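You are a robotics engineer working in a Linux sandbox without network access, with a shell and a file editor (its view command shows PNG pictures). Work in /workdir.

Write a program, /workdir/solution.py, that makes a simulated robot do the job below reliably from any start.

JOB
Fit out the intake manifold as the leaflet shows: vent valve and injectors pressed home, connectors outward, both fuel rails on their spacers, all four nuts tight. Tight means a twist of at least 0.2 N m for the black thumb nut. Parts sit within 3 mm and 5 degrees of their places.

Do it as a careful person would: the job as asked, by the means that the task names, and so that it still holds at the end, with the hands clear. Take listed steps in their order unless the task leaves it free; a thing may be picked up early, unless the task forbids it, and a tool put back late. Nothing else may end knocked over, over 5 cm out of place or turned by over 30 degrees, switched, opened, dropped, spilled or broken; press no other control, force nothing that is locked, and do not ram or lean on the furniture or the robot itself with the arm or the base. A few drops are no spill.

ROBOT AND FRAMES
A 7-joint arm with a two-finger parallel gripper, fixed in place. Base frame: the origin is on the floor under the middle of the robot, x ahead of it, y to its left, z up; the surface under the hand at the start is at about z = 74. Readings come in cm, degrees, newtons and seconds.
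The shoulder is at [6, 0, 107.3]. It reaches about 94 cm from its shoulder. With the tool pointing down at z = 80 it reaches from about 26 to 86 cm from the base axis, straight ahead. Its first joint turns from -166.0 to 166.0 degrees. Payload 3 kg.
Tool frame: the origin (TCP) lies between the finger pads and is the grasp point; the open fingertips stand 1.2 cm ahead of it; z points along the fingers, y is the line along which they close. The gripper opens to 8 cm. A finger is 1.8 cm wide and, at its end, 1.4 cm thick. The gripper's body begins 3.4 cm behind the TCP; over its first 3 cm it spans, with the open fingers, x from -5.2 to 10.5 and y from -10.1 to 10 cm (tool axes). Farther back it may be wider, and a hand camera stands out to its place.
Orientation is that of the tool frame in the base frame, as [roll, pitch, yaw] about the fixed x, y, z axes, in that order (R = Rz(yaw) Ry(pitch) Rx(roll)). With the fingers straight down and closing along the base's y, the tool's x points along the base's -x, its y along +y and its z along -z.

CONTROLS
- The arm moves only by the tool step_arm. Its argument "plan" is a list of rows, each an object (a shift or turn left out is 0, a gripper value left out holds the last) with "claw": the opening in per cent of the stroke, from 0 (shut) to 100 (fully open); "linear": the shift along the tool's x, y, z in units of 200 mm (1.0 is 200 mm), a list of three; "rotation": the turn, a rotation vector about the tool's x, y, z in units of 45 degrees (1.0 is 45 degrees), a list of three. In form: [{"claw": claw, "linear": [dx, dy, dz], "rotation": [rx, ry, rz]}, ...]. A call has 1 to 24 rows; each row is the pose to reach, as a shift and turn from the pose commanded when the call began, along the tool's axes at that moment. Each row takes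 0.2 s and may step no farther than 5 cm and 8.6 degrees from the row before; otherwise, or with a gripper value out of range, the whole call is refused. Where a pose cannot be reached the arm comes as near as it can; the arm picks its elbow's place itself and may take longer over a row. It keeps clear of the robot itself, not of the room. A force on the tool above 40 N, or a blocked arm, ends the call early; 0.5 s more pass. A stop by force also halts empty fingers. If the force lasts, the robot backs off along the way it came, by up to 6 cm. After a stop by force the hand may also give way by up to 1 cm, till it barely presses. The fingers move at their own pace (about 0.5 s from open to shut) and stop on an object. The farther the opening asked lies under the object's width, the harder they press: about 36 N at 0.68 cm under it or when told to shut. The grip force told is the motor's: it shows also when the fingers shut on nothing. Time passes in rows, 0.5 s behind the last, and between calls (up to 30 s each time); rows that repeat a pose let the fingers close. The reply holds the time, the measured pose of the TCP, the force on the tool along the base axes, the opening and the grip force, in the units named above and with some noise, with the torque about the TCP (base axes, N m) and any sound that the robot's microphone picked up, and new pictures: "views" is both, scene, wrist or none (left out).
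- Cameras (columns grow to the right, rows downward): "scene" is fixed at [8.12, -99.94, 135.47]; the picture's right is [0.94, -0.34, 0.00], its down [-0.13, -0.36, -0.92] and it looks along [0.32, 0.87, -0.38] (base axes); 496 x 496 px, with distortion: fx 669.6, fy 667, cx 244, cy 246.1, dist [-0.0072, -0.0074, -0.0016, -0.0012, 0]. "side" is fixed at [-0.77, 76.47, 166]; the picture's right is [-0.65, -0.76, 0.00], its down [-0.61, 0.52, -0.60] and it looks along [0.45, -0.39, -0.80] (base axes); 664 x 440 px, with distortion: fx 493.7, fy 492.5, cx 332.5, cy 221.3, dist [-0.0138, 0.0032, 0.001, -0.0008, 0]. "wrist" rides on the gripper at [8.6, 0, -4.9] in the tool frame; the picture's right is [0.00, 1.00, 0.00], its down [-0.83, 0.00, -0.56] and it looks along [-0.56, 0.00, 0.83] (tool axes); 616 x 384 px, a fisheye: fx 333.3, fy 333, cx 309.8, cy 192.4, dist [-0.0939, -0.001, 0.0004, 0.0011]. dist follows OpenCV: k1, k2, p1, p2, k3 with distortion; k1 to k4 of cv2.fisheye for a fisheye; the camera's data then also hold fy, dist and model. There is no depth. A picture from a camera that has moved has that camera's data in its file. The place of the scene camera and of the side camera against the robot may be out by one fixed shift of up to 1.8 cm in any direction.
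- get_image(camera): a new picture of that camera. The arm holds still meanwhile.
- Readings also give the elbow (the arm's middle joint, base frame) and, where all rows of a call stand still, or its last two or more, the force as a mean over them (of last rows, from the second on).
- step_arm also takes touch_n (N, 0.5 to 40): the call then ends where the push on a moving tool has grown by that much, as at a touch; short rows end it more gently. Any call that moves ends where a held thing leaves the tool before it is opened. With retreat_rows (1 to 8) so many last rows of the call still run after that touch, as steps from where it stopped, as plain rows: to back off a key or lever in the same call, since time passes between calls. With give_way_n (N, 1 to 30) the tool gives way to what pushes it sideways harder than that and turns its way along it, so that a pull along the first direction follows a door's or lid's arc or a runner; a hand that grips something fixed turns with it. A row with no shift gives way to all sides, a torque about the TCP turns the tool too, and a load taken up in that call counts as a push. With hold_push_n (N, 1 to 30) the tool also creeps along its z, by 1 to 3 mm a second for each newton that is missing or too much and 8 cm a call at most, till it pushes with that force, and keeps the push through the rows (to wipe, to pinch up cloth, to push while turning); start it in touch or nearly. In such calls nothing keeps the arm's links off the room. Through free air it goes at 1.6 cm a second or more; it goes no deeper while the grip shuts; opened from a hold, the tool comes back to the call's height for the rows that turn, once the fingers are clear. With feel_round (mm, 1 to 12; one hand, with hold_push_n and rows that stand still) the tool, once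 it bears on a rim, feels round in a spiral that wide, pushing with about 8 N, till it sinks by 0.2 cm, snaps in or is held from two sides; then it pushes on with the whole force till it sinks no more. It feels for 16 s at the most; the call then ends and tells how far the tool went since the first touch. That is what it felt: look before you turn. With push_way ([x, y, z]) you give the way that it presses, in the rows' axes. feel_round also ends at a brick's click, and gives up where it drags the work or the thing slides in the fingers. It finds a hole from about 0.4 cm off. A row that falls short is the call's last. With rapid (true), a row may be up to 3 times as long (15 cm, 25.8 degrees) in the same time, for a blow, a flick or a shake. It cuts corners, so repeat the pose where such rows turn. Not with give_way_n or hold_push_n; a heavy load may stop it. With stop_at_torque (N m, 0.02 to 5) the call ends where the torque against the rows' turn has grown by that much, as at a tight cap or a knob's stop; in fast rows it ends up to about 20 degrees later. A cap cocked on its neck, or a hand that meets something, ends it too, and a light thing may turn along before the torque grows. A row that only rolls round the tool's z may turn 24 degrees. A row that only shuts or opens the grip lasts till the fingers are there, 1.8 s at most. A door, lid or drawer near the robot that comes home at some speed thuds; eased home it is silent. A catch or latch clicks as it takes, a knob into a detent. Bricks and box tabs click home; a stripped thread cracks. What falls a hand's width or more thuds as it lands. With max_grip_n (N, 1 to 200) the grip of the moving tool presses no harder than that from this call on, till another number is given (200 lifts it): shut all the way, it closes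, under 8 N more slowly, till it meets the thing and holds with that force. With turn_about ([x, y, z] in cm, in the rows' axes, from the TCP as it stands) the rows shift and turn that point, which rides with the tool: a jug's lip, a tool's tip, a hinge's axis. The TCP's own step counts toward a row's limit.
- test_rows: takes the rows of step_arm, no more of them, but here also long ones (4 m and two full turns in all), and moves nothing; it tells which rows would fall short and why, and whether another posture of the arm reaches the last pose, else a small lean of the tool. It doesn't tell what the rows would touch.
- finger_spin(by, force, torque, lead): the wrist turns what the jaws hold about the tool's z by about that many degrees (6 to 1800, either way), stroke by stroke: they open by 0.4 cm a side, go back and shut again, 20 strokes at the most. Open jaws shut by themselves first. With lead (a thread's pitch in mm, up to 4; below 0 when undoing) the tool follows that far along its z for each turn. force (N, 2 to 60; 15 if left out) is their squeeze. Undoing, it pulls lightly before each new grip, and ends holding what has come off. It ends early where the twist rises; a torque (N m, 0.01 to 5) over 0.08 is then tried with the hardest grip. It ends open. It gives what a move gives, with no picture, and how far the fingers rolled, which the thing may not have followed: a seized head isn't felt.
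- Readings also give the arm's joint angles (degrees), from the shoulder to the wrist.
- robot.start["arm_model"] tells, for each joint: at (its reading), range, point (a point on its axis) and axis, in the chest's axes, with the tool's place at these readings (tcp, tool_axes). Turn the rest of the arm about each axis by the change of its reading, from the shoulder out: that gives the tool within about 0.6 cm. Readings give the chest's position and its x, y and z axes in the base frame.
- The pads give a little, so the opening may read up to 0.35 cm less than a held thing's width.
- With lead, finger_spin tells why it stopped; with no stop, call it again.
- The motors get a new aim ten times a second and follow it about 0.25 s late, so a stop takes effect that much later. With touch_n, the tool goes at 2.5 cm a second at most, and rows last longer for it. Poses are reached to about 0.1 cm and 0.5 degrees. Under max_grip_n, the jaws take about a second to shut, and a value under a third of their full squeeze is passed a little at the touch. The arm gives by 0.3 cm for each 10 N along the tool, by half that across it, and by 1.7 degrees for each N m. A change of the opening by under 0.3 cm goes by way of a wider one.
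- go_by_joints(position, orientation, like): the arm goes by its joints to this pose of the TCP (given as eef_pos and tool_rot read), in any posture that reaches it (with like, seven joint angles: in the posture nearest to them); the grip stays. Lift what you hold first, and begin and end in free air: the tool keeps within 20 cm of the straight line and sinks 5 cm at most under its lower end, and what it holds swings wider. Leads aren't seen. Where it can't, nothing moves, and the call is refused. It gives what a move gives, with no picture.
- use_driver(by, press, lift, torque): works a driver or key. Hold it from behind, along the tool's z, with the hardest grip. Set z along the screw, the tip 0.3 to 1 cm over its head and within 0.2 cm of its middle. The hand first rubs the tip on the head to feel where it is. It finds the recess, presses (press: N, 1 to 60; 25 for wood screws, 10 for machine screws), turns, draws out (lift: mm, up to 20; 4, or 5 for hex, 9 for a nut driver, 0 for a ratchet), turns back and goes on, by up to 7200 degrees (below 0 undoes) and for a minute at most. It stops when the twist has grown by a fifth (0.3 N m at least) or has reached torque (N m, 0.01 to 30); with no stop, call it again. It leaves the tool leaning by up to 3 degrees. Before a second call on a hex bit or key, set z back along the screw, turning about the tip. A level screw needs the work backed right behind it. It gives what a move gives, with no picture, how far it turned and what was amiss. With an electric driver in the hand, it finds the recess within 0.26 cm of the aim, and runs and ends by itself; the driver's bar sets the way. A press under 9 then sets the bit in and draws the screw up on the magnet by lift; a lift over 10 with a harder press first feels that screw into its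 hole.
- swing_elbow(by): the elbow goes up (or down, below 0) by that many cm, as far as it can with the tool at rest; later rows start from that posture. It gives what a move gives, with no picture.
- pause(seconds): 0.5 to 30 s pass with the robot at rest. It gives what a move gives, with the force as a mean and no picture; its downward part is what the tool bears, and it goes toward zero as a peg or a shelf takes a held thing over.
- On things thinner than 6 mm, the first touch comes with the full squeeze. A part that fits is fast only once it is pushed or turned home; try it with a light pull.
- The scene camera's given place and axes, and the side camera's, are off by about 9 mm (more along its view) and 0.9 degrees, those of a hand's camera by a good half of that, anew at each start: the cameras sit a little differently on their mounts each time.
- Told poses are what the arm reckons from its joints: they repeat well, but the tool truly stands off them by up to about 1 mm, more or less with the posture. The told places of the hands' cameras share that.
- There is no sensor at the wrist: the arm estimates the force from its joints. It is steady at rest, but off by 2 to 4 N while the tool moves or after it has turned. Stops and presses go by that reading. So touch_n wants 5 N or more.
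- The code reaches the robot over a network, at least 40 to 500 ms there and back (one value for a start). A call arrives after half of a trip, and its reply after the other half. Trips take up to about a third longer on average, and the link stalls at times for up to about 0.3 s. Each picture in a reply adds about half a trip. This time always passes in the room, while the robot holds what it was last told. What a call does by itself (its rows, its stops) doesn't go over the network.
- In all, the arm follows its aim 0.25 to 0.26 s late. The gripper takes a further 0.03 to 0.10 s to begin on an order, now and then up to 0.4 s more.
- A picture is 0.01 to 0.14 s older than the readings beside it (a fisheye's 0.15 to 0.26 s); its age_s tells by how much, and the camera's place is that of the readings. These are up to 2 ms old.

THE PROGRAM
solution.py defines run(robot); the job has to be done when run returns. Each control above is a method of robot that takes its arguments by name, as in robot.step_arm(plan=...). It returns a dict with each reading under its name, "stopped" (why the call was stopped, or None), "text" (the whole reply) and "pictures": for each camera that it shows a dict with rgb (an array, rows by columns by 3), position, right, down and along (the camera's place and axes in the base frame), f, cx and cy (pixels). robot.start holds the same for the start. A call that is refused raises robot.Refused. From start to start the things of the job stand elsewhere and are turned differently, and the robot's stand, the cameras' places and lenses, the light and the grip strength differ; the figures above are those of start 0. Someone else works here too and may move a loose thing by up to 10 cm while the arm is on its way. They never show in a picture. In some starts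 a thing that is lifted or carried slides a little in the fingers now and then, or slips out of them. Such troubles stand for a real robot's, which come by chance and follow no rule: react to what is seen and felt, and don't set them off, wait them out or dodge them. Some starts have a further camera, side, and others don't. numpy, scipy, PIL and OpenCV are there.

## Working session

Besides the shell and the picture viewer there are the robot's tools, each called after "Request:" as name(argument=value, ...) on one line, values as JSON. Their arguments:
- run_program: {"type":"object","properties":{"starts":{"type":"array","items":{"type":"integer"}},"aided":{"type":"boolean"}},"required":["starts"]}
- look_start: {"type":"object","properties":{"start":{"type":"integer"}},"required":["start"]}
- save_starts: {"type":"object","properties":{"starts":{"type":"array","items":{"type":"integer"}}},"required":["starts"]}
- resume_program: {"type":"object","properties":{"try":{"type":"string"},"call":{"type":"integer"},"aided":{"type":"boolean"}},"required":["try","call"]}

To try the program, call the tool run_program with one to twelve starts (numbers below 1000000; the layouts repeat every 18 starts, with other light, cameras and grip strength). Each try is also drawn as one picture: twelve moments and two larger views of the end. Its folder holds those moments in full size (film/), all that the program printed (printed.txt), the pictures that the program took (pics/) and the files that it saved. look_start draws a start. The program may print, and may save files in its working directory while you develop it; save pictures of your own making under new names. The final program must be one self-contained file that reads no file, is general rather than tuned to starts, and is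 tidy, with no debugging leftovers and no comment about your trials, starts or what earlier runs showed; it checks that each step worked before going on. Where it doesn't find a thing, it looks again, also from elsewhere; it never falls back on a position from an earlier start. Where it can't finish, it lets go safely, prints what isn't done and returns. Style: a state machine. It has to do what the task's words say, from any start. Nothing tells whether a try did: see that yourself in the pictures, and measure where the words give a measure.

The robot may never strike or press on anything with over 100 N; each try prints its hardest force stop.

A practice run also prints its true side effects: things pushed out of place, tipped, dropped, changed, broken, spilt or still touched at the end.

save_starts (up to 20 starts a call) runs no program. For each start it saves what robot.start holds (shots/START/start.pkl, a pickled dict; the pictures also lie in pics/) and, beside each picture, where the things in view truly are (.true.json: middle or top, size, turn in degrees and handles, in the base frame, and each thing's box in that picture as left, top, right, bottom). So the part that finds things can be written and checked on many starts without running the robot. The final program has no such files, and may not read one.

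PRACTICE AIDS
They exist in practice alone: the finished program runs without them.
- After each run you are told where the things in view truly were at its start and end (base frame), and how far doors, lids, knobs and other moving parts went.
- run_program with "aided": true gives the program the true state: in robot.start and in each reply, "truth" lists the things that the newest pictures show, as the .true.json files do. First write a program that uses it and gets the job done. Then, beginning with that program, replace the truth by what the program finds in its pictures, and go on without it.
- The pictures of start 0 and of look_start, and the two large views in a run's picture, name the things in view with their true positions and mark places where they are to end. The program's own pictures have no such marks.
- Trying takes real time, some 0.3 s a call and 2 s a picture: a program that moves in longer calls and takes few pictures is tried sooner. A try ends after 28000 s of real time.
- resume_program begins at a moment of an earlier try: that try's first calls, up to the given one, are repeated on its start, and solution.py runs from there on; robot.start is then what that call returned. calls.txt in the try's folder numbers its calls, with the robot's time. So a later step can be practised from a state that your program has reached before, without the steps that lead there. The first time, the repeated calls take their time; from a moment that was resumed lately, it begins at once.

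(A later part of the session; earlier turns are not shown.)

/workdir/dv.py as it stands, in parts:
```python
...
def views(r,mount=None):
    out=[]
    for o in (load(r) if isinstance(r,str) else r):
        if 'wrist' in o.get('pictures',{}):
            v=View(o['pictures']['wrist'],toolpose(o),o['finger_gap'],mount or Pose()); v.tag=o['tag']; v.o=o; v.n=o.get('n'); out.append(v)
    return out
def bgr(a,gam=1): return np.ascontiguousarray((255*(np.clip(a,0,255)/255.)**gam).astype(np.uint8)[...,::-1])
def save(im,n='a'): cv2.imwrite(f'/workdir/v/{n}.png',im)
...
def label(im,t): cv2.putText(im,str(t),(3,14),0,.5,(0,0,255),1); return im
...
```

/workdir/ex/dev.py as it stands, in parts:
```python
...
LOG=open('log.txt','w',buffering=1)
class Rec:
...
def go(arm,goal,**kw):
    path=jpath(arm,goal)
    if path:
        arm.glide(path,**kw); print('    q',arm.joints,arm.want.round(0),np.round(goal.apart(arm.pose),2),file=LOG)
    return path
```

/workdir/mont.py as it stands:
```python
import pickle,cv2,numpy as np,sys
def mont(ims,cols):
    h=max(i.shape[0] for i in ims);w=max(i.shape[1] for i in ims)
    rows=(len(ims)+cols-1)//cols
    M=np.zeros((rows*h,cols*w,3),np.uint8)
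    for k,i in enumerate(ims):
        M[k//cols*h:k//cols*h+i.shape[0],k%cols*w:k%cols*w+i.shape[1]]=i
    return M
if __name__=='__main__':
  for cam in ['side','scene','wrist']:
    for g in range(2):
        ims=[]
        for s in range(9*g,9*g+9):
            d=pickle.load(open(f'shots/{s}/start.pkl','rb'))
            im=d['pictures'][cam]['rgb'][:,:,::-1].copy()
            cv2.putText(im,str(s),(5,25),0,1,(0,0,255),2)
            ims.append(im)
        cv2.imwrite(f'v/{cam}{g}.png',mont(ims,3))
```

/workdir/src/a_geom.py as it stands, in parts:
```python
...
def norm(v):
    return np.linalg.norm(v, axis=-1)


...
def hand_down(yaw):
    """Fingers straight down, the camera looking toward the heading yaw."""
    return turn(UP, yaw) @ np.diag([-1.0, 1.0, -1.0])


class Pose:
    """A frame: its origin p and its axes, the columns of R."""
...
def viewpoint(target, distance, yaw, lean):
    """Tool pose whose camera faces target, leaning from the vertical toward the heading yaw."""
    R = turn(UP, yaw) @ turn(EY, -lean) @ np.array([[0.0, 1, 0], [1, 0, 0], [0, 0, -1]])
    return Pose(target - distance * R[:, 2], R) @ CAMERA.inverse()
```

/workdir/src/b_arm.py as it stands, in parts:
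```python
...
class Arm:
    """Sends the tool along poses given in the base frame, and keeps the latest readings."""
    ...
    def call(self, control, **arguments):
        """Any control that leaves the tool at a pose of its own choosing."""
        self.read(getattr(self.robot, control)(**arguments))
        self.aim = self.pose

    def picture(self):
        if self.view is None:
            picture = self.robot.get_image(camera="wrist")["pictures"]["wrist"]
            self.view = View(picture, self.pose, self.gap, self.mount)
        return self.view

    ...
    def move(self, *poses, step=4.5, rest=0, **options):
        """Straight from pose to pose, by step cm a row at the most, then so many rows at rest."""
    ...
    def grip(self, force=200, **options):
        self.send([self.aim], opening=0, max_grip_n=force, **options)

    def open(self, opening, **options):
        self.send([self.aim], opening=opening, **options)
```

```bash
cd /workdir; cat >> ex/dev.py <<'E'
def tru(robot,name,near):
    l=[t for t in robot.truth or [] if name in t['name']]
    if l:
        t=min(l,key=lambda t:norm(np.array(t['centre'])-near)); print('    truth',t['name'],t['centre'],t['yaw'],t['tilt'],t['foot_top_z'],file=LOG); return np.array(t['centre'])
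E
cat > ex/e4.py <<'E'
import os
def run(robot):
    robot=Rec(robot); arm=Arm(robot); D=hand_down(0)
    def P(x,y,z,R=D): return Pose([x,y,z],R)
    def T(t): robot.tag=t; print(t,file=LOG)
    if os.getcwd().endswith('start0'):
        T('rail1'); go(arm,viewpoint(np.array([74,-10.5,75.5]),16,-90,20),look=True,rest=1)
        T('rail2'); go(arm,viewpoint(np.array([73,-12.5,75.5]),19,-150,45),look=True,rest=1)
        T('up'); go(arm,P(79.86,-3.08,88))
        T('v1'); arm.move(P(79.86,-3.08,84),opening=3.6,look=True,rest=1)
        R=hand_down(-70)
        go(arm,P(79.86,-3.08,82,R))
        T('v2'); arm.move(P(79.86,-3.08,77.2,R),look=True,rest=1,step=1.5)
        T('v3'); arm.grip(15); arm.move(P(79.86,-3.08,92,R),look=True,max_grip_n=200)
        R=hand_down(0); go(arm,P(50.96,18.12,95,R))
        T('v4'); arm.move(P(50.96,18.12,88.6,R),look=True,rest=2,step=2)
        T('vin')
        for z in np.arange(87.6,85.3,-0.2):
            arm.move(P(50.96,18.12,z,R),rest=2)
            if arm.force[2]>25: break
        T('v5'); arm.open(3.6,look=True)
        T('v6'); arm.move(P(50.96,18.12,93,R),look=True,rest=1)
        T('v7'); go(arm,viewpoint(np.array([50.96,18.12,85]),17,0,55),look=True,rest=1)
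        T('touch'); go(arm,P(50.96,6,92,hand_down(90)),opening=0)
        arm.move(P(50.96,6,85.5,hand_down(90)))
        for z in np.arange(85,83,-0.2):
            arm.move(P(50.96,6,z,hand_down(90)),rest=2)
            if arm.force[2]>8: break
        arm.move(P(50.96,6,93,hand_down(90)))
        T('edge'); go(arm,viewpoint(np.array([50.96,4.5,83]),22,0,50),opening=8,look=True,rest=1)
    else:
        go(arm,P(65.6,-3.35,82),opening=3.4); arm.move(P(65.6,-3.35,76.8),step=1.5); arm.grip(15)
        arm.move(P(65.6,-3.35,94),P(58.8,12.95,94)); T('s1'); arm.move(P(58.8,12.95,92),look=True,rest=1); tru(robot,'spacer',arm.pose.p)
        arm.move(P(58.8,12.95,85.3),touch_n=7,look=True); tru(robot,'spacer',arm.pose.p)
        arm.open(4.2); arm.move(P(58.8,12.95,94))
        T('n0'); go(arm,viewpoint(np.array([58.8,-25.4,75]),16,-20,62),look=True,rest=1)
        T('n1'); go(arm,P(58.8,-25.4,79),look=True,rest=1); arm.move(P(58.8,-25.4,75.7),step=1); arm.grip(15)
        T('n2'); arm.move(P(58.8,-25.4,94),look=True); c=tru(robot,'nut',arm.pose.p); d=arm.aim.p-c
        x,y=58.8+d[0],12.95+d[1]
        arm.move(P(x,y,94)); T('n3'); arm.move(P(x,y,91.2),look=True,rest=1); tru(robot,'nut',arm.pose.p)
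        T('n4'); arm.move(P(x,y,87),touch_n=6,step=0.2,look=True); tru(robot,'nut',arm.pose.p)
        for i in range(4):
            T('spin'); arm.call('finger_spin',by=1800,force=15,torque=0.3,lead=1.0); print(arm.text,file=LOG)
            T('n5'); arm.picture(); tru(robot,'nut',arm.pose.p)
            if 'twist' in arm.text.lower() and 'no stop' not in arm.text and i>0: break
E
cat src/a_geom.py src/b_arm.py ex/dev.py ex/e4.py > solution.py
```

```text
(no output)
```

Request:
run_program(starts=[0,18], aided=true)

```text
start 0: the program ran to its end; ended at 64 s after 37 calls; force stops 1, the hardest at 53 N; side effects: none; picture: runs/007_start0/film.png
truly, at the start (base frame, cm): rail spacer middle [53.7, 1.7, 75.5], turned 69.0 degrees; rail spacer middle [65.6, -3.4, 75.5], turned -90.0 degrees; rail spacer middle [32.5, -15.7, 75.5], turned -60.0 degrees; rail spacer middle [61.0, -0.4, 75.5], turned -83.0 degrees; fuel rail middle [72.8, 47.8, 75.2], turned -88.0 degrees; fuel rail middle [73.2, 0.5, 75.2], turned -92.0 degrees; fuel injector middle [33.2, 40.2, 74.9], turned -81.0 degrees; fuel injector middle [34.0, 56.7, 74.9], turned 0.0 degrees; fuel injector middle [35.3, 45.8, 74.9], turned 102.0 degrees; fuel injector middle [56.9, 69.8, 74.9], turned -165.0 degrees; fuel injector middle [33.5, 28.7, 74.9], turned 109.0 degrees; fuel injector middle [64.2, 50.1, 74.9], turned 67.0 degrees; fuel injector middle [46.8, 69.3, 74.9], turned 120.0 degrees; fuel injector middle [69.5, 23.9, 74.9], turned 46.0 degrees; black thumb nut middle [55.4, -6.2, 75.6], turned 177.0 degrees; black thumb nut middle [58.8, -25.4, 74.8], turned 117.0 degrees
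truly, at the end (base frame, cm): rail spacer middle [53.7, 1.7, 75.5], turned 69.0 degrees; rail spacer middle [65.6, -3.4, 75.5], turned -90.0 degrees; rail spacer middle [32.5, -15.7, 75.5], turned -60.0 degrees; rail spacer middle [61.0, -0.4, 75.5], turned -83.0 degrees; fuel rail middle [69.3, 47.4, 75.2], turned -101.0 degrees; fuel rail middle [73.1, 0.5, 75.2], turned -91.0 degrees; fuel injector middle [33.2, 40.2, 74.9], turned -81.0 degrees; fuel injector middle [34.0, 56.7, 74.9], turned 0.0 degrees; fuel injector middle [35.3, 45.8, 74.9], turned 102.0 degrees; fuel injector middle [56.9, 69.8, 74.9], turned -165.0 degrees; fuel injector middle [33.5, 28.7, 74.9], turned 109.0 degrees; fuel injector middle [63.5, 50.2, 74.9], turned 70.0 degrees; fuel injector middle [46.8, 69.3, 74.9], turned 120.0 degrees; fuel injector middle [69.5, 23.9, 74.9], turned 45.0 degrees; black thumb nut middle [55.4, -6.2, 75.6], turned 177.0 degrees; black thumb nut middle [58.8, -25.4, 74.8], turned 117.0 degrees

start 18: the program ran to its end; ended at 203 s after 22 calls; force stops 0; side effects: none; picture: runs/007_start18/film.png
truly, at the start (base frame, cm): rail spacer middle [53.7, 1.7, 75.5], turned 69.0 degrees; rail spacer middle [65.6, -3.4, 75.5], turned -90.0 degrees; rail spacer middle [32.5, -15.7, 75.5], turned -60.0 degrees; rail spacer middle [61.0, -0.4, 75.5], turned -83.0 degrees; fuel rail middle [72.8, 47.8, 75.2], turned -88.0 degrees; fuel rail middle [73.2, 0.5, 75.2], turned -92.0 degrees; fuel injector middle [33.2, 40.2, 74.9], turned -81.0 degrees; fuel injector middle [34.0, 56.7, 74.9], turned 0.0 degrees; fuel injector middle [35.3, 45.8, 74.9], turned 102.0 degrees; fuel injector middle [56.9, 69.8, 74.9], turned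 -165.0 degrees; fuel injector middle [33.5, 28.7, 74.9], turned 109.0 degrees; fuel injector middle [64.2, 50.1, 74.9], turned 67.0 degrees; fuel injector middle [46.8, 69.3, 74.9], turned 120.0 degrees; fuel injector middle [69.5, 23.9, 74.9], turned 46.0 degrees; black thumb nut middle [55.4, -6.2, 75.6], turned 177.0 degrees; black thumb nut middle [58.8, -25.4, 74.8], turned 117.0 degrees
truly, at the end (base frame, cm): rail spacer middle [53.7, 1.7, 75.5], turned 69.0 degrees; rail spacer middle [58.8, 12.8, 84.5], turned -107.0 degrees; rail spacer middle [32.5, -15.7, 75.5], turned -60.0 degrees; rail spacer middle [61.0, -0.4, 75.5], turned -83.0 degrees; fuel rail middle [72.8, 47.8, 75.2], turned -88.0 degrees; fuel rail middle [73.2, 0.5, 75.2], turned -92.0 degrees; fuel injector middle [33.2, 40.2, 74.9], turned -81.0 degrees; fuel injector middle [34.0, 56.7, 74.9], turned 0.0 degrees; fuel injector middle [35.3, 45.8, 74.9], turned 102.0 degrees; fuel injector middle [56.9, 69.8, 74.9], turned -165.0 degrees; fuel injector middle [33.5, 28.7, 74.9], turned 109.0 degrees; fuel injector middle [64.2, 50.1, 74.9], turned 67.0 degrees; fuel injector middle [46.8, 69.3, 74.9], turned 120.0 degrees; fuel injector middle [69.5, 23.9, 74.9], turned 46.0 degrees; black thumb nut middle [55.4, -6.2, 75.6], turned 177.0 degrees; black thumb nut middle [58.8, 12.8, 87.6], turned 28.0 degrees
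```

```bash
cd /workdir; cat runs/007_start0/log.txt | grep -v '^    q' | sed 's/F=.*gap/gap/' | cut -c1-150;  cat runs/007_start18/log.txt | grep -v -e '^    q' -e ^chest -e ^elbow -e ^time_s -e ^eef -e ^wrist -e ^finger_gap -e ^grip -e ^joints| cut -c1-420
```

```text
rail1
  #1 14P  t=4/4(4.3) p=[74.01, -12.19, 83.76] gap=8.00/0  
rail2
unreachable [ 76.54257168 -10.45469529  85.82346561] [[  -6.06976332   48.65566201   -1.21547845   75.11079895   -6.10270183
    64.99235938 -213.93464346]]
up
  #2 13  t=7/7(2.2) p=[79.88, -3.06, 87.98] gap=8.00/0  
v1
  #3 2P  t=9/10(3.2) p=[79.83, -3.02, 84.03] gap=3.58/0  
  #4 11  t=12/13(3.5) p=[79.9, -3.1, 82.86] gap=3.58/0  
v2
  #5 5P  t=13/17(4.0) p=[79.95, -3.32, 81.9] gap=3.58/0 stopped in row 4: the force on the tool passed its limit at 53 N (the  {'stops so far': '1, th
v3
  #6 1 {'max_grip_n': 15} t=16/21(3.8) p=[79.99, -3.42, 82.05] gap=0.00/0  {'stops so far': '1, the hardest at 53 N'}
  #7 3P {'max_grip_n': 200} t=17/25(3.9) p=[80.41, -2.91, 91.87] gap=0.00/0  {'stops so far': '1, the hardest at 53 N'}
  #8 11  t=20/27(2.0) p=[51.65, 18.47, 95.81] gap=0.00/0  {'stops so far': '1, the hardest at 53 N'}
v4
  #9 6P  t=22/31(3.6) p=[51.38, 18.26, 89.39] gap=0.00/0  {'stops so far': '1, the hardest at 53 N'}
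vin
  #10 3  t=24/32(1.0) p=[51.35, 18.28, 88.42] gap=0.00/0  {'stops so far': '1, the hardest at 53 N'}
  #11 3  t=25/33(1.1) p=[51.35, 18.28, 88.26] gap=0.00/0  {'stops so far': '1, the hardest at 53 N'}
  #12 3  t=27/34(1.2) p=[51.34, 18.28, 88.04] gap=0.00/0  {'stops so far': '1, the hardest at 53 N'}
  #13 3  t=28/35(1.2) p=[51.33, 18.27, 87.8] gap=0.00/0  {'stops so far': '1, the hardest at 53 N'}
  #14 3  t=29/36(0.9) p=[51.36, 18.28, 87.6] gap=0.00/0  {'stops so far': '1, the hardest at 53 N'}
  #15 3  t=31/37(0.9) p=[51.35, 18.29, 87.4] gap=0.00/0  {'stops so far': '1, the hardest at 53 N'}
  #16 3  t=32/38(0.8) p=[51.35, 18.31, 87.21] gap=0.00/0  {'stops so far': '1, the hardest at 53 N'}
  #17 3  t=34/40(1.8) p=[51.34, 18.2, 87.01] gap=0.00/0  {'stops so far': '1, the hardest at 53 N'}
  #18 3  t=35/41(1.6) p=[51.33, 18.19, 86.83] gap=0.00/0  {'stops so far': '1, the hardest at 53 N'}
  #19 3  t=36/42(0.7) p=[51.33, 18.19, 86.62] gap=0.00/0  {'stops so far': '1, the hardest at 53 N'}
  #20 3  t=38/43(0.7) p=[51.22, 18.23, 86.43] gap=0.00/0  {'stops so far': '1, the hardest at 53 N'}
  #21 3  t=39/44(1.1) p=[51.24, 18.25, 86.23] gap=0.00/0  {'stops so far': '1, the hardest at 53 N'}
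v5
  #22 1P  t=40/46(2.4) p=[51.24, 18.25, 86.24] gap=3.60/0  {'stops so far': '1, the hardest at 53 N'}
v6
  #23 3P  t=42/49(2.9) p=[51.58, 18.34, 93.78] gap=3.60/0  {'stops so far': '1, the hardest at 53 N'}
v7
  #24 6P  t=44/53(3.6) p=[47.48, 18.38, 94.3] gap=3.60/0  {'stops so far': '1, the hardest at 53 N'}
touch
  #25 14  t=48/56(3.6) p=[51.55, 6.23, 92.96] gap=0.00/28  {'stops so far': '1, the hardest at 53 N'}
  #26 2  t=49/57(0.6) p=[51.29, 6.09, 86.54] gap=0.00/28  {'stops so far': '1, the hardest at 53 N'}
  #27 3  t=50/58(0.9) p=[51.29, 6.09, 86.04] gap=0.00/28  {'stops so far': '1, the hardest at 53 N'}
  #28 3  t=52/59(1.2) p=[51.18, 6.14, 85.84] gap=0.00/28  {'stops so far': '1, the hardest at 53 N'}
  #29 3  t=53/60(0.8) p=[51.19, 6.13, 85.66] gap=0.00/28  {'stops so far': '1, the hardest at 53 N'}
  #30 3  t=54/60(0.7) p=[51.21, 6.12, 85.46] gap=0.00/28  {'stops so far': '1, the hardest at 53 N'}
  #31 3  t=56/61(0.8) p=[51.21, 6.13, 85.26] gap=0.00/28  {'stops so far': '1, the hardest at 53 N'}
  #32 3  t=57/63(1.3) p=[51.2, 6.14, 85.07] gap=0.00/28  {'stops so far': '1, the hardest at 53 N'}
  #33 3  t=58/63(0.9) p=[51.19, 6.1, 84.82] gap=0.00/27  {'stops so far': '1, the hardest at 53 N'}
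  #34 3  t=60/64(0.7) p=[51.21, 6.11, 84.64] gap=0.00/28  {'stops so far': '1, the hardest at 53 N'}
  #35 3  t=61/65(0.9) p=[51.22, 6.09, 84.45] gap=0.00/28  {'stops so far': '1, the hardest at 53 N'}
  #36 3  t=62/66(1.2) p=[51.19, 6.09, 84.3] gap=0.00/28  {'stops so far': '1, the hardest at 53 N'}
  #37 3  t=64/67(0.9) p=[51.58, 6.21, 94.03] gap=0.00/28  {'stops so far': '1, the hardest at 53 N'}
edge
unreachable [43.68707394  4.5        94.85602444] [[  6.76795062 -22.32322889  -0.30412701 168.37662379  -5.93351817
   18.38284263  11.85194644]]
  #1 17  t=4/3(2.7) p=[65.6, -3.34, 81.99] F=[-1.0, 1.4, 0.4] gap=3.36/0  
  #2 4  t=6/4(1.0) p=[65.58, -3.33, 76.8] F=[-1.4, 0.9, 1.0] gap=3.36/0  
  #3 1 {'max_grip_n': 15} t=7/6(2.7) p=[65.56, -3.32, 76.8] F=[-1.5, 0.2, 1.3] gap=1.55/15  
  #4 8  t=10/10(3.9) p=[58.86, 12.91, 93.99] F=[-0.4, 0.1, -0.5] gap=1.53/14  
s1
  #5 2P  t=12/15(4.9) p=[58.79, 12.97, 92.02] F=[-1.1, -2.0, 0.9] gap=1.53/14  
    truth rail spacer [58.8, 13.0, 90.7] -105.0 0 [89.2, 92.2]
  #6 2P {'touch_n': 7} t=14/19(4.2) p=[58.8, 12.91, 91.03] F=[-0.4, 1.6, -0.2] gap=1.53/14 stopped in row 1: the force on the tool changed by as much as was aske 
    truth rail spacer [58.8, 12.9, 89.7] -104.0 2 [88.2, 91.2]
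  #7 1  t=16/21(1.4) p=[58.81, 12.91, 91.02] F=[-0.6, 1.6, 0.4] gap=4.24/0  
  #8 1  t=16/21(0.6) p=[58.8, 12.95, 94.07] F=[3.0, 2.6, -1.2] gap=4.24/0  
n0
  #9 12P  t=20/27(5.6) p=[54.79, -23.99, 82.32] F=[2.4, 5.0, 1.0] gap=4.24/0  
n1
  #10 8P  t=22/31(3.5) p=[58.77, -25.36, 79.1] F=[-1.1, 3.5, 1.1] gap=4.24/0  
  #11 4  t=24/32(1.4) p=[58.81, -25.44, 75.73] F=[0.1, 3.8, 0.8] gap=4.24/0  
  #12 1 {'max_grip_n': 15} t=26/34(1.7) p=[58.8, -25.43, 75.73] F=[-0.3, 3.7, 0.3] gap=2.52/13  
n2
  #13 5P  t=28/39(5.0) p=[58.75, -25.33, 94.06] F=[0.8, -1.1, -1.3] gap=2.52/13  
    truth black thumb nut [58.8, -25.3, 93.2] 118.0 0 [92.3, 94.0]
  #14 9  t=30/41(2.5) p=[58.83, 12.93, 94.07] F=[0.7, -1.0, -1.6] gap=2.52/13  
n3
  #15 2P  t=32/44(2.8) p=[58.83, 12.91, 91.2] F=[0.4, 2.0, 0.9] gap=2.52/13  
    truth black thumb nut [58.8, 12.9, 90.3] 118.0 0 [89.5, 91.2]
n4
  #16 22P {'touch_n': 6} t=34/49(5.0) p=[58.85, 12.89, 89.98] F=[1.3, -0.1, 0.7] gap=2.52/13 stopped in row 9: the force on the tool changed by as much as was aske 
    truth black thumb nut [58.8, 12.9, 89.1] 118.0 0 [88.2, 90.0]
spin
  #17 finger_spin {'by': 1800, 'force': 15, 'torque': 0.3, 'lead': 1.0} t=96/105(56.2) p=[58.78, 12.79, 89.68] F=[1.4, 0.7, 0.8] gap=3.99/0  {'fingers rolled': 990.0, 'strokes': 7}
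tool_rot: [180.0, 0.6, 89.5]
mean force: [1.26, 1.03, 0.93]
torque: [-0.28, 0.44, 0.27]
joint angles: [22.1, 14.3, -8.3, 128.5, 2.4, 37.5, 102.6]
fingers rolled: 990.0
strokes: 7
n5
  #18 get_image 
    truth black thumb nut [58.8, 12.8, 88.0] -151.0 0 [87.1, 88.8]
spin
  #19 finger_spin {'by': 1800, 'force': 15, 'torque': 0.3, 'lead': 1.0} t=167/168(60.5) p=[58.8, 12.84, 89.37] F=[2.1, -1.0, -1.2] gap=3.89/0  {'fingers rolled': 1080.0, 'strokes': 7}
tool_rot: [-179.8, 0.5, 89.6]
mean force: [1.86, -0.6, -1.48]
torque: [-0.14, 0.55, 0.05]
joint angles: [21.4, 14.7, -7.6, 128.4, 2.5, 37.4, 102.5]
fingers rolled: 1080.0
strokes: 7
n5
  #20 get_image 
    truth black thumb nut [58.8, 12.8, 87.7] -148.0 0 [86.8, 88.5]
spin
  #21 finger_spin {'by': 1800, 'force': 15, 'torque': 0.3, 'lead': 1.0} t=202/201(30.6) p=[58.79, 12.83, 89.32] F=[-0.8, 2.0, -0.6] gap=3.86/0 the twist at the wrist rose to the torque asked for {'fingers rolled': 221.0, 'strokes': 4}
tool_rot: [-179.6, -0.1, -142.2]
mean force: [-0.73, 1.87, -0.91]
torque: [-0.38, -0.14, 0.09]
joint angles: [4.6, 14.7, 9.0, 128.7, -4.5, 36.9, -20.8]
fingers rolled: 221.0
strokes: 4
stopped: the twist at the wrist rose to the torque asked for
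n5
  #22 get_image 
    truth black thumb nut [58.8, 12.8, 87.6] 28.0 0 [86.8, 88.5]
```

```bash
cd /workdir; ls runs/007_start0/film | head -20 | tr '\n' ' '; cat > g6.py <<'E'
from dv import *
ims=[]
for v in views('007_start0')+views('007_start18'):
    if v.tag in('rail1','v1','v2','n0','n2'): ims.append(label(bgr(v.rgb,0.6),f'{v.tag}'))
ims.append(cv2.resize(cv2.imread(sorted(glob.glob('runs/007_start0/film/*'))[3]),(384,384)))
save(mont(ims,3))
E
python3 g6.py
```

```text
00_0s.png 01_7s.png 02_13s.png 03_20s.png 04_27s.png 05_32s.png 06_38s.png 07_44s.png 08_50s.png 09_56s.png 10_61s.png 11_64s.png 
```

View /workdir/v/a.png

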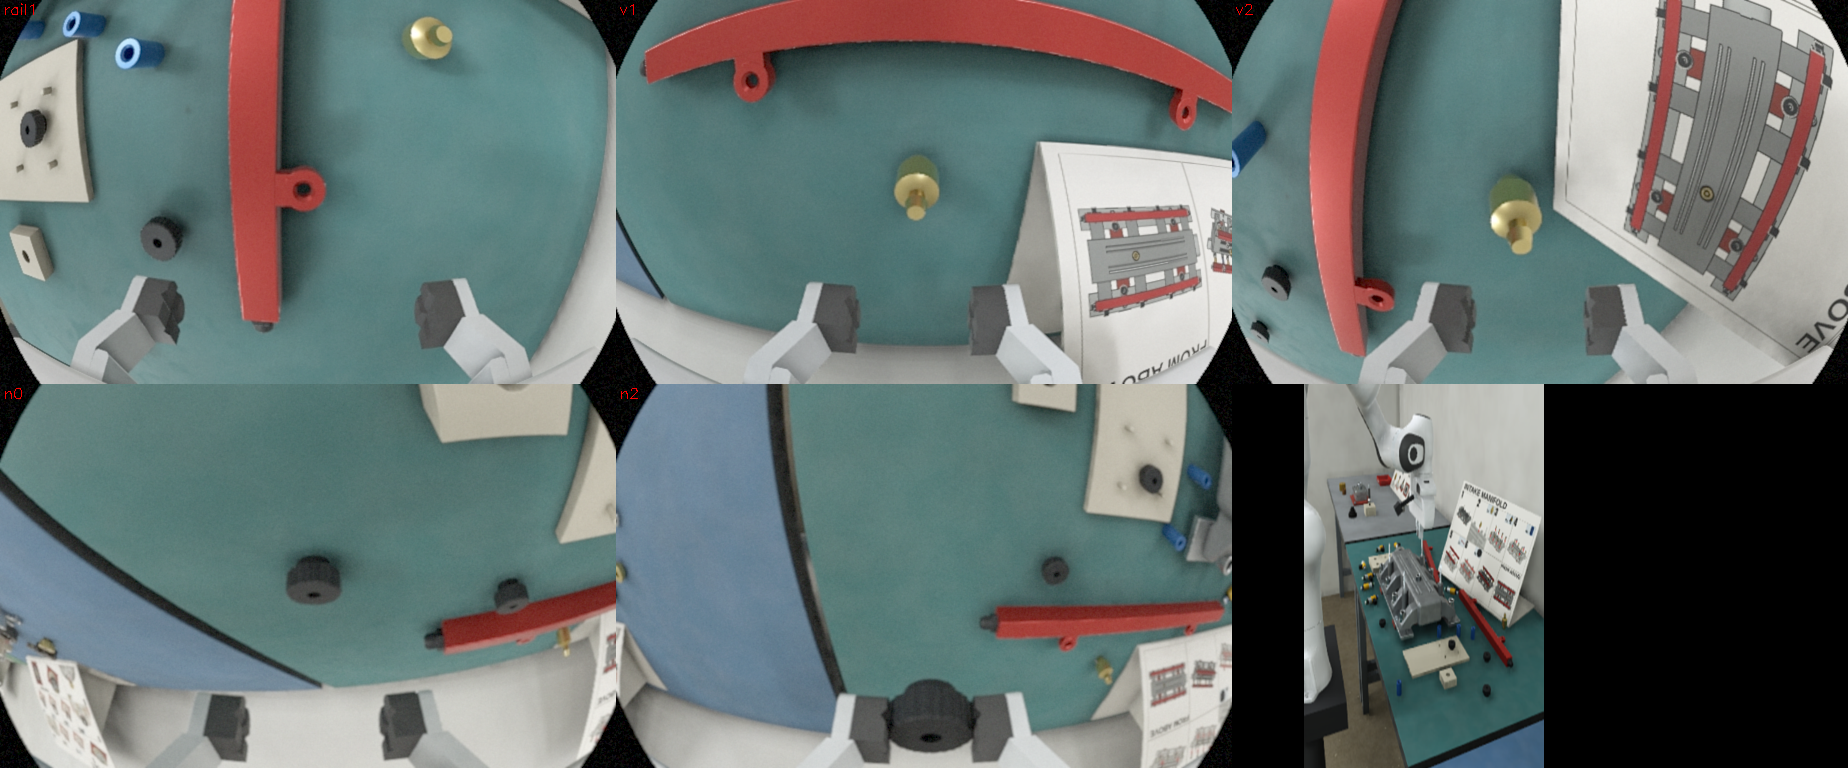

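```bash
cd /workdir && ls -la . src ex runs && cat src/a_geom.py
```

```text
.:
total 128
drwxr-xr-x 10 agent agent  4096 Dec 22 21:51 .
drwxr-xr-x 22 root  root   4096 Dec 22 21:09 ..
-rw-r--r--  1 agent agent   416 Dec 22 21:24 P0.npy
-rw-r--r--  1 agent agent   344 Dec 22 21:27 P1.npy
-rw-r--r--  1 agent agent   176 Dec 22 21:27 cal0.npy
-rw-r--r--  1 agent agent  1690 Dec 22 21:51 cals.pkl
-rw-r--r--  1 agent agent  2092 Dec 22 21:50 dv.py
drwxr-xr-x  2 agent agent  4096 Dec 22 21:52 ex
-rw-r--r--  1 agent agent   845 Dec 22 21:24 g1.py
-rw-r--r--  1 agent agent  1046 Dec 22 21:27 g2.py
-rw-r--r--  1 agent agent   523 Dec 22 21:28 g3.py
-rw-r--r--  1 agent agent   322 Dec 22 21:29 g4.py
-rw-r--r--  1 agent agent  2948 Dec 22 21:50 g5.py
-rw-r--r--  1 agent agent   277 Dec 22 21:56 g6.py
-rw-r--r--  1 agent agent   452 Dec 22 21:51 g7.py
-rw-r--r--  1 agent agent  3748 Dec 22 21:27 geo.py
-rw-r--r--  1 agent agent   705 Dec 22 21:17 mont.py
drwxr-xr-x  2 agent agent  4096 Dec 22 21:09 pics
drwxr-xr-x 20 agent agent  4096 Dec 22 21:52 runs
-rw-r--r--  1 agent agent   701 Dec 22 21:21 sh.py
drwxr-xr-x 40 agent agent  4096 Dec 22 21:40 shots
-rw-r--r--  1 agent agent 18054 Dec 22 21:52 solution.py
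drwxr-xr-x  2 agent agent  4096 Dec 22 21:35 src
drwxr-xr-x  3 agent agent  4096 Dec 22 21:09 start0
drwxr-xr-x  2 agent agent  4096 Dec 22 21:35 tmp
-rw-r--r--  1 agent agent   755 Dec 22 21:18 tr.py
drwxr-xr-x  2 agent agent  4096 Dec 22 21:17 v

ex:
total 36
drwxr-xr-x  2 agent agent 4096 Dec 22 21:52 .
drwxr-xr-x 10 agent agent 4096 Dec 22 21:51 ..
-rw-r--r--  1 agent agent 3571 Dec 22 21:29 base.py
-rw-r--r--  1 agent agent 2555 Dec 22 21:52 dev.py
-rw-r--r--  1 agent agent  793 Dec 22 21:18 e1.py
-rw-r--r--  1 agent agent 1840 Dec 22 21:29 e2.py
-rw-r--r--  1 agent agent 1132 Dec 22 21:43 e3.py
-rw-r--r--  1 agent agent 2795 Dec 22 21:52 e4.py
-rw-r--r--  1 agent agent 2128 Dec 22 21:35 find.py

runs:
total 80
drwxr-xr-x 20 agent agent 4096 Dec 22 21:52 .
drwxr-xr-x 10 agent agent 4096 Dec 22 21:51 ..
drwxr-xr-x  4 agent agent 4096 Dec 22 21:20 002_start0
drwxr-xr-x  4 agent agent 4096 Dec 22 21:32 003_start0
drwxr-xr-x  4 agent agent 4096 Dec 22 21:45 005_start0
drwxr-xr-x  4 agent agent 4096 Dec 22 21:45 005_start2
drwxr-xr-x  4 agent agent 4096 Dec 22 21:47 006_start1
drwxr-xr-x  4 agent agent 4096 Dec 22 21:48 006_start10
drwxr-xr-x  4 agent agent 4096 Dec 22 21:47 006_start11
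drwxr-xr-x  4 agent agent 4096 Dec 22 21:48 006_start12
drwxr-xr-x  4 agent agent 4096 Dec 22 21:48 006_start14
drwxr-xr-x  4 agent agent 4096 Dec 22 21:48 006_start3
drwxr-xr-x  4 agent agent 4096 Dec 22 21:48 006_start4
drwxr-xr-x  4 agent agent 4096 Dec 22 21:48 006_start5
drwxr-xr-x  4 agent agent 4096 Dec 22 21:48 006_start6
drwxr-xr-x  4 agent agent 4096 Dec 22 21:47 006_start7
drwxr-xr-x  4 agent agent 4096 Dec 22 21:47 006_start8
drwxr-xr-x  4 agent agent 4096 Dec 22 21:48 006_start9
drwxr-xr-x  4 agent agent 4096 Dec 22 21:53 007_start0
drwxr-xr-x  4 agent agent 4096 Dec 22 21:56 007_start18

src:
total 24
drwxr-xr-x  2 agent agent 4096 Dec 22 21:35 .
drwxr-xr-x 10 agent agent 4096 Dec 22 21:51 ..
-rw-r--r--  1 agent agent 5506 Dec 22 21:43 a_geom.py
-rw-r--r--  1 agent agent 7198 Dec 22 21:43 b_arm.py
"""Fits out the intake manifold: vent valve, injectors, spacers, fuel rails, thumb nuts.

Lengths are in cm and forces in newtons. A state machine (see Job) takes one part at a
time through finding, picking, righting, fitting and checking, by the wrist camera.
"""
import itertools

import cv2
import numpy as np
from scipy.ndimage import maximum_filter
from scipy.optimize import least_squares
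from scipy.spatial.transform import Rotation

# --------------------------------------------------------------------------- geometry

EX, EY, UP = np.eye(3)


def norm(v):
    return np.linalg.norm(v, axis=-1)


def unit(v):
    v = np.asarray(v, float)
    return v / (norm(v)[..., None] + 1e-12)


def turn(axis, degrees):
    return Rotation.from_rotvec(unit(axis) * degrees, degrees=True).as_matrix()


def rotvec(R):
    """Rotation vector, in degrees."""
    return Rotation.from_matrix(R).as_rotvec(degrees=True)


def angle(a, b):
    return np.degrees(np.arccos(np.clip(np.sum(unit(a) * unit(b), -1), -1, 1)))


def swing(a, b):
    """The shortest turn that takes direction a to direction b."""
    axis = np.cross(a, b)
    return turn(axis if norm(axis) > 1e-9 else np.cross(a, [0.6, 0.7, 0.4]), angle(a, b))


def heading(v):
    return np.degrees(np.arctan2(v[..., 1], v[..., 0]))


def wrap(degrees):
    return (degrees + 180) % 360 - 180


def level(v):
    return np.asarray(v, float) * [1, 1, 0]


def circle(n):
    a = np.arange(n) * 2 * np.pi / n
    return np.c_[np.cos(a), np.sin(a), np.zeros(n)]


def hand_down(yaw):
    """Fingers straight down, the camera looking toward the heading yaw."""
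    return turn(UP, yaw) @ np.diag([-1.0, 1.0, -1.0])


class Pose:
    """A frame: its origin p and its axes, the columns of R."""

    def __init__(self, p=(0, 0, 0), R=np.eye(3)):
        self.p, self.R = np.array(p, float), np.array(R, float)

    def __matmul__(self, other):
        return Pose(self.p + self.R @ other.p, self.R @ other.R)

    def __call__(self, points):
        return np.asarray(points, float) @ self.R.T + self.p

    def local(self, points):
        return (np.asarray(points, float) - self.p) @ self.R

    def inverse(self):
        return Pose(-self.p @ self.R, self.R.T)

    def shifted(self, by):
        return Pose(self.p + by, self.R)

    def turned(self, R, about):
        return Pose(about + R @ (self.p - about), R @ self.R)

    def toward(self, other, share):
        step = Rotation.from_rotvec(rotvec(self.R.T @ other.R) * share, degrees=True)
        return Pose(self.p + share * (other.p - self.p), self.R @ step.as_matrix())

    def apart(self, other):
        """Distance and angle to another pose."""
        return norm(other.p - self.p), norm(rotvec(self.R.T @ other.R))

    @property
    def axis(self):
        return self.R[:, 2]


# ----------------------------------------------------------------------------- camera

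CAMERA = Pose([8.6, 0, -4.8], Rotation.from_matrix(
    [[0, -0.8266, -0.5628], [1, 0, 0], [0, -0.5628, 0.8266]]).as_matrix())


class View:
    """A picture of the wrist camera. mount is the camera's true pose in its told one."""

    def __init__(self, picture, tool, gap, mount):
        self.rgb = np.ascontiguousarray(picture["rgb"]).astype(np.float32)
        axes = np.c_[picture["right"], picture["down"], picture["along"]]
        self.told = Pose(picture["position"], Rotation.from_matrix(axes).as_matrix())
        self.tool = tool
        self.focal = np.array([picture["f"], picture.get("fy", picture["f"])])
        self.centre = np.array([picture["cx"], picture["cy"]])
        self.dist = np.array(picture["dist"], float)
        self.gap = gap
        self.remount(mount)

    def remount(self, mount):
        self.pose = self.told @ mount
        self.mask = None

    def stretch(self, theta):
        t, k = theta * theta, self.dist
        return 1 + t * (k[0] + t * (k[1] + t * (k[2] + t * k[3])))

    def project(self, points):
        c = self.pose.local(points)
        r = np.hypot(c[..., 0], c[..., 1]) + 1e-9
        theta = np.minimum(np.arctan2(r, c[..., 2]), 1.6)
        return c[..., :2] * (theta * self.stretch(theta) / r)[..., None] * self.focal + self.centre

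    def ray(self, pixels):
        xy = (np.asarray(pixels, float) - self.centre) / self.focal
        theta = r = norm(xy) + 1e-9
        for _ in range(12):
            theta = r / self.stretch(theta)
        rays = np.concatenate([xy * (np.sin(theta) / r)[..., None], np.cos(theta)[..., None]], -1)
        return rays @ self.pose.R.T

    def at_height(self, pixels, z):
        rays = self.ray(pixels)
        return self.pose.p + rays * ((z - self.pose.p[2]) / np.minimum(rays[..., 2], -1e-3))[..., None]

    def sample(self, pixels, image=None):
        """Colours at these pixels (an array of any shape); black outside the picture."""
        image = self.rgb if image is None else image
        pixels = np.asarray(pixels, np.float32)
        flat = pixels.reshape(-1, 2)
        grid = np.resize(flat, (len(flat) // 256 + 1, 256, 2))
        got = cv2.remap(image, grid, None, cv2.INTER_LINEAR)
        return got.reshape((-1,) + image.shape[2:])[:len(flat)].reshape(pixels.shape[:-1] + image.shape[2:])


def viewpoint(target, distance, yaw, lean):
    """Tool pose whose camera faces target, leaning from the vertical toward the heading yaw."""
    R = turn(UP, yaw) @ turn(EY, -lean) @ np.array([[0.0, 1, 0], [1, 0, 0], [0, 0, -1]])
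    return Pose(target - distance * R[:, 2], R) @ CAMERA.inverse()
```

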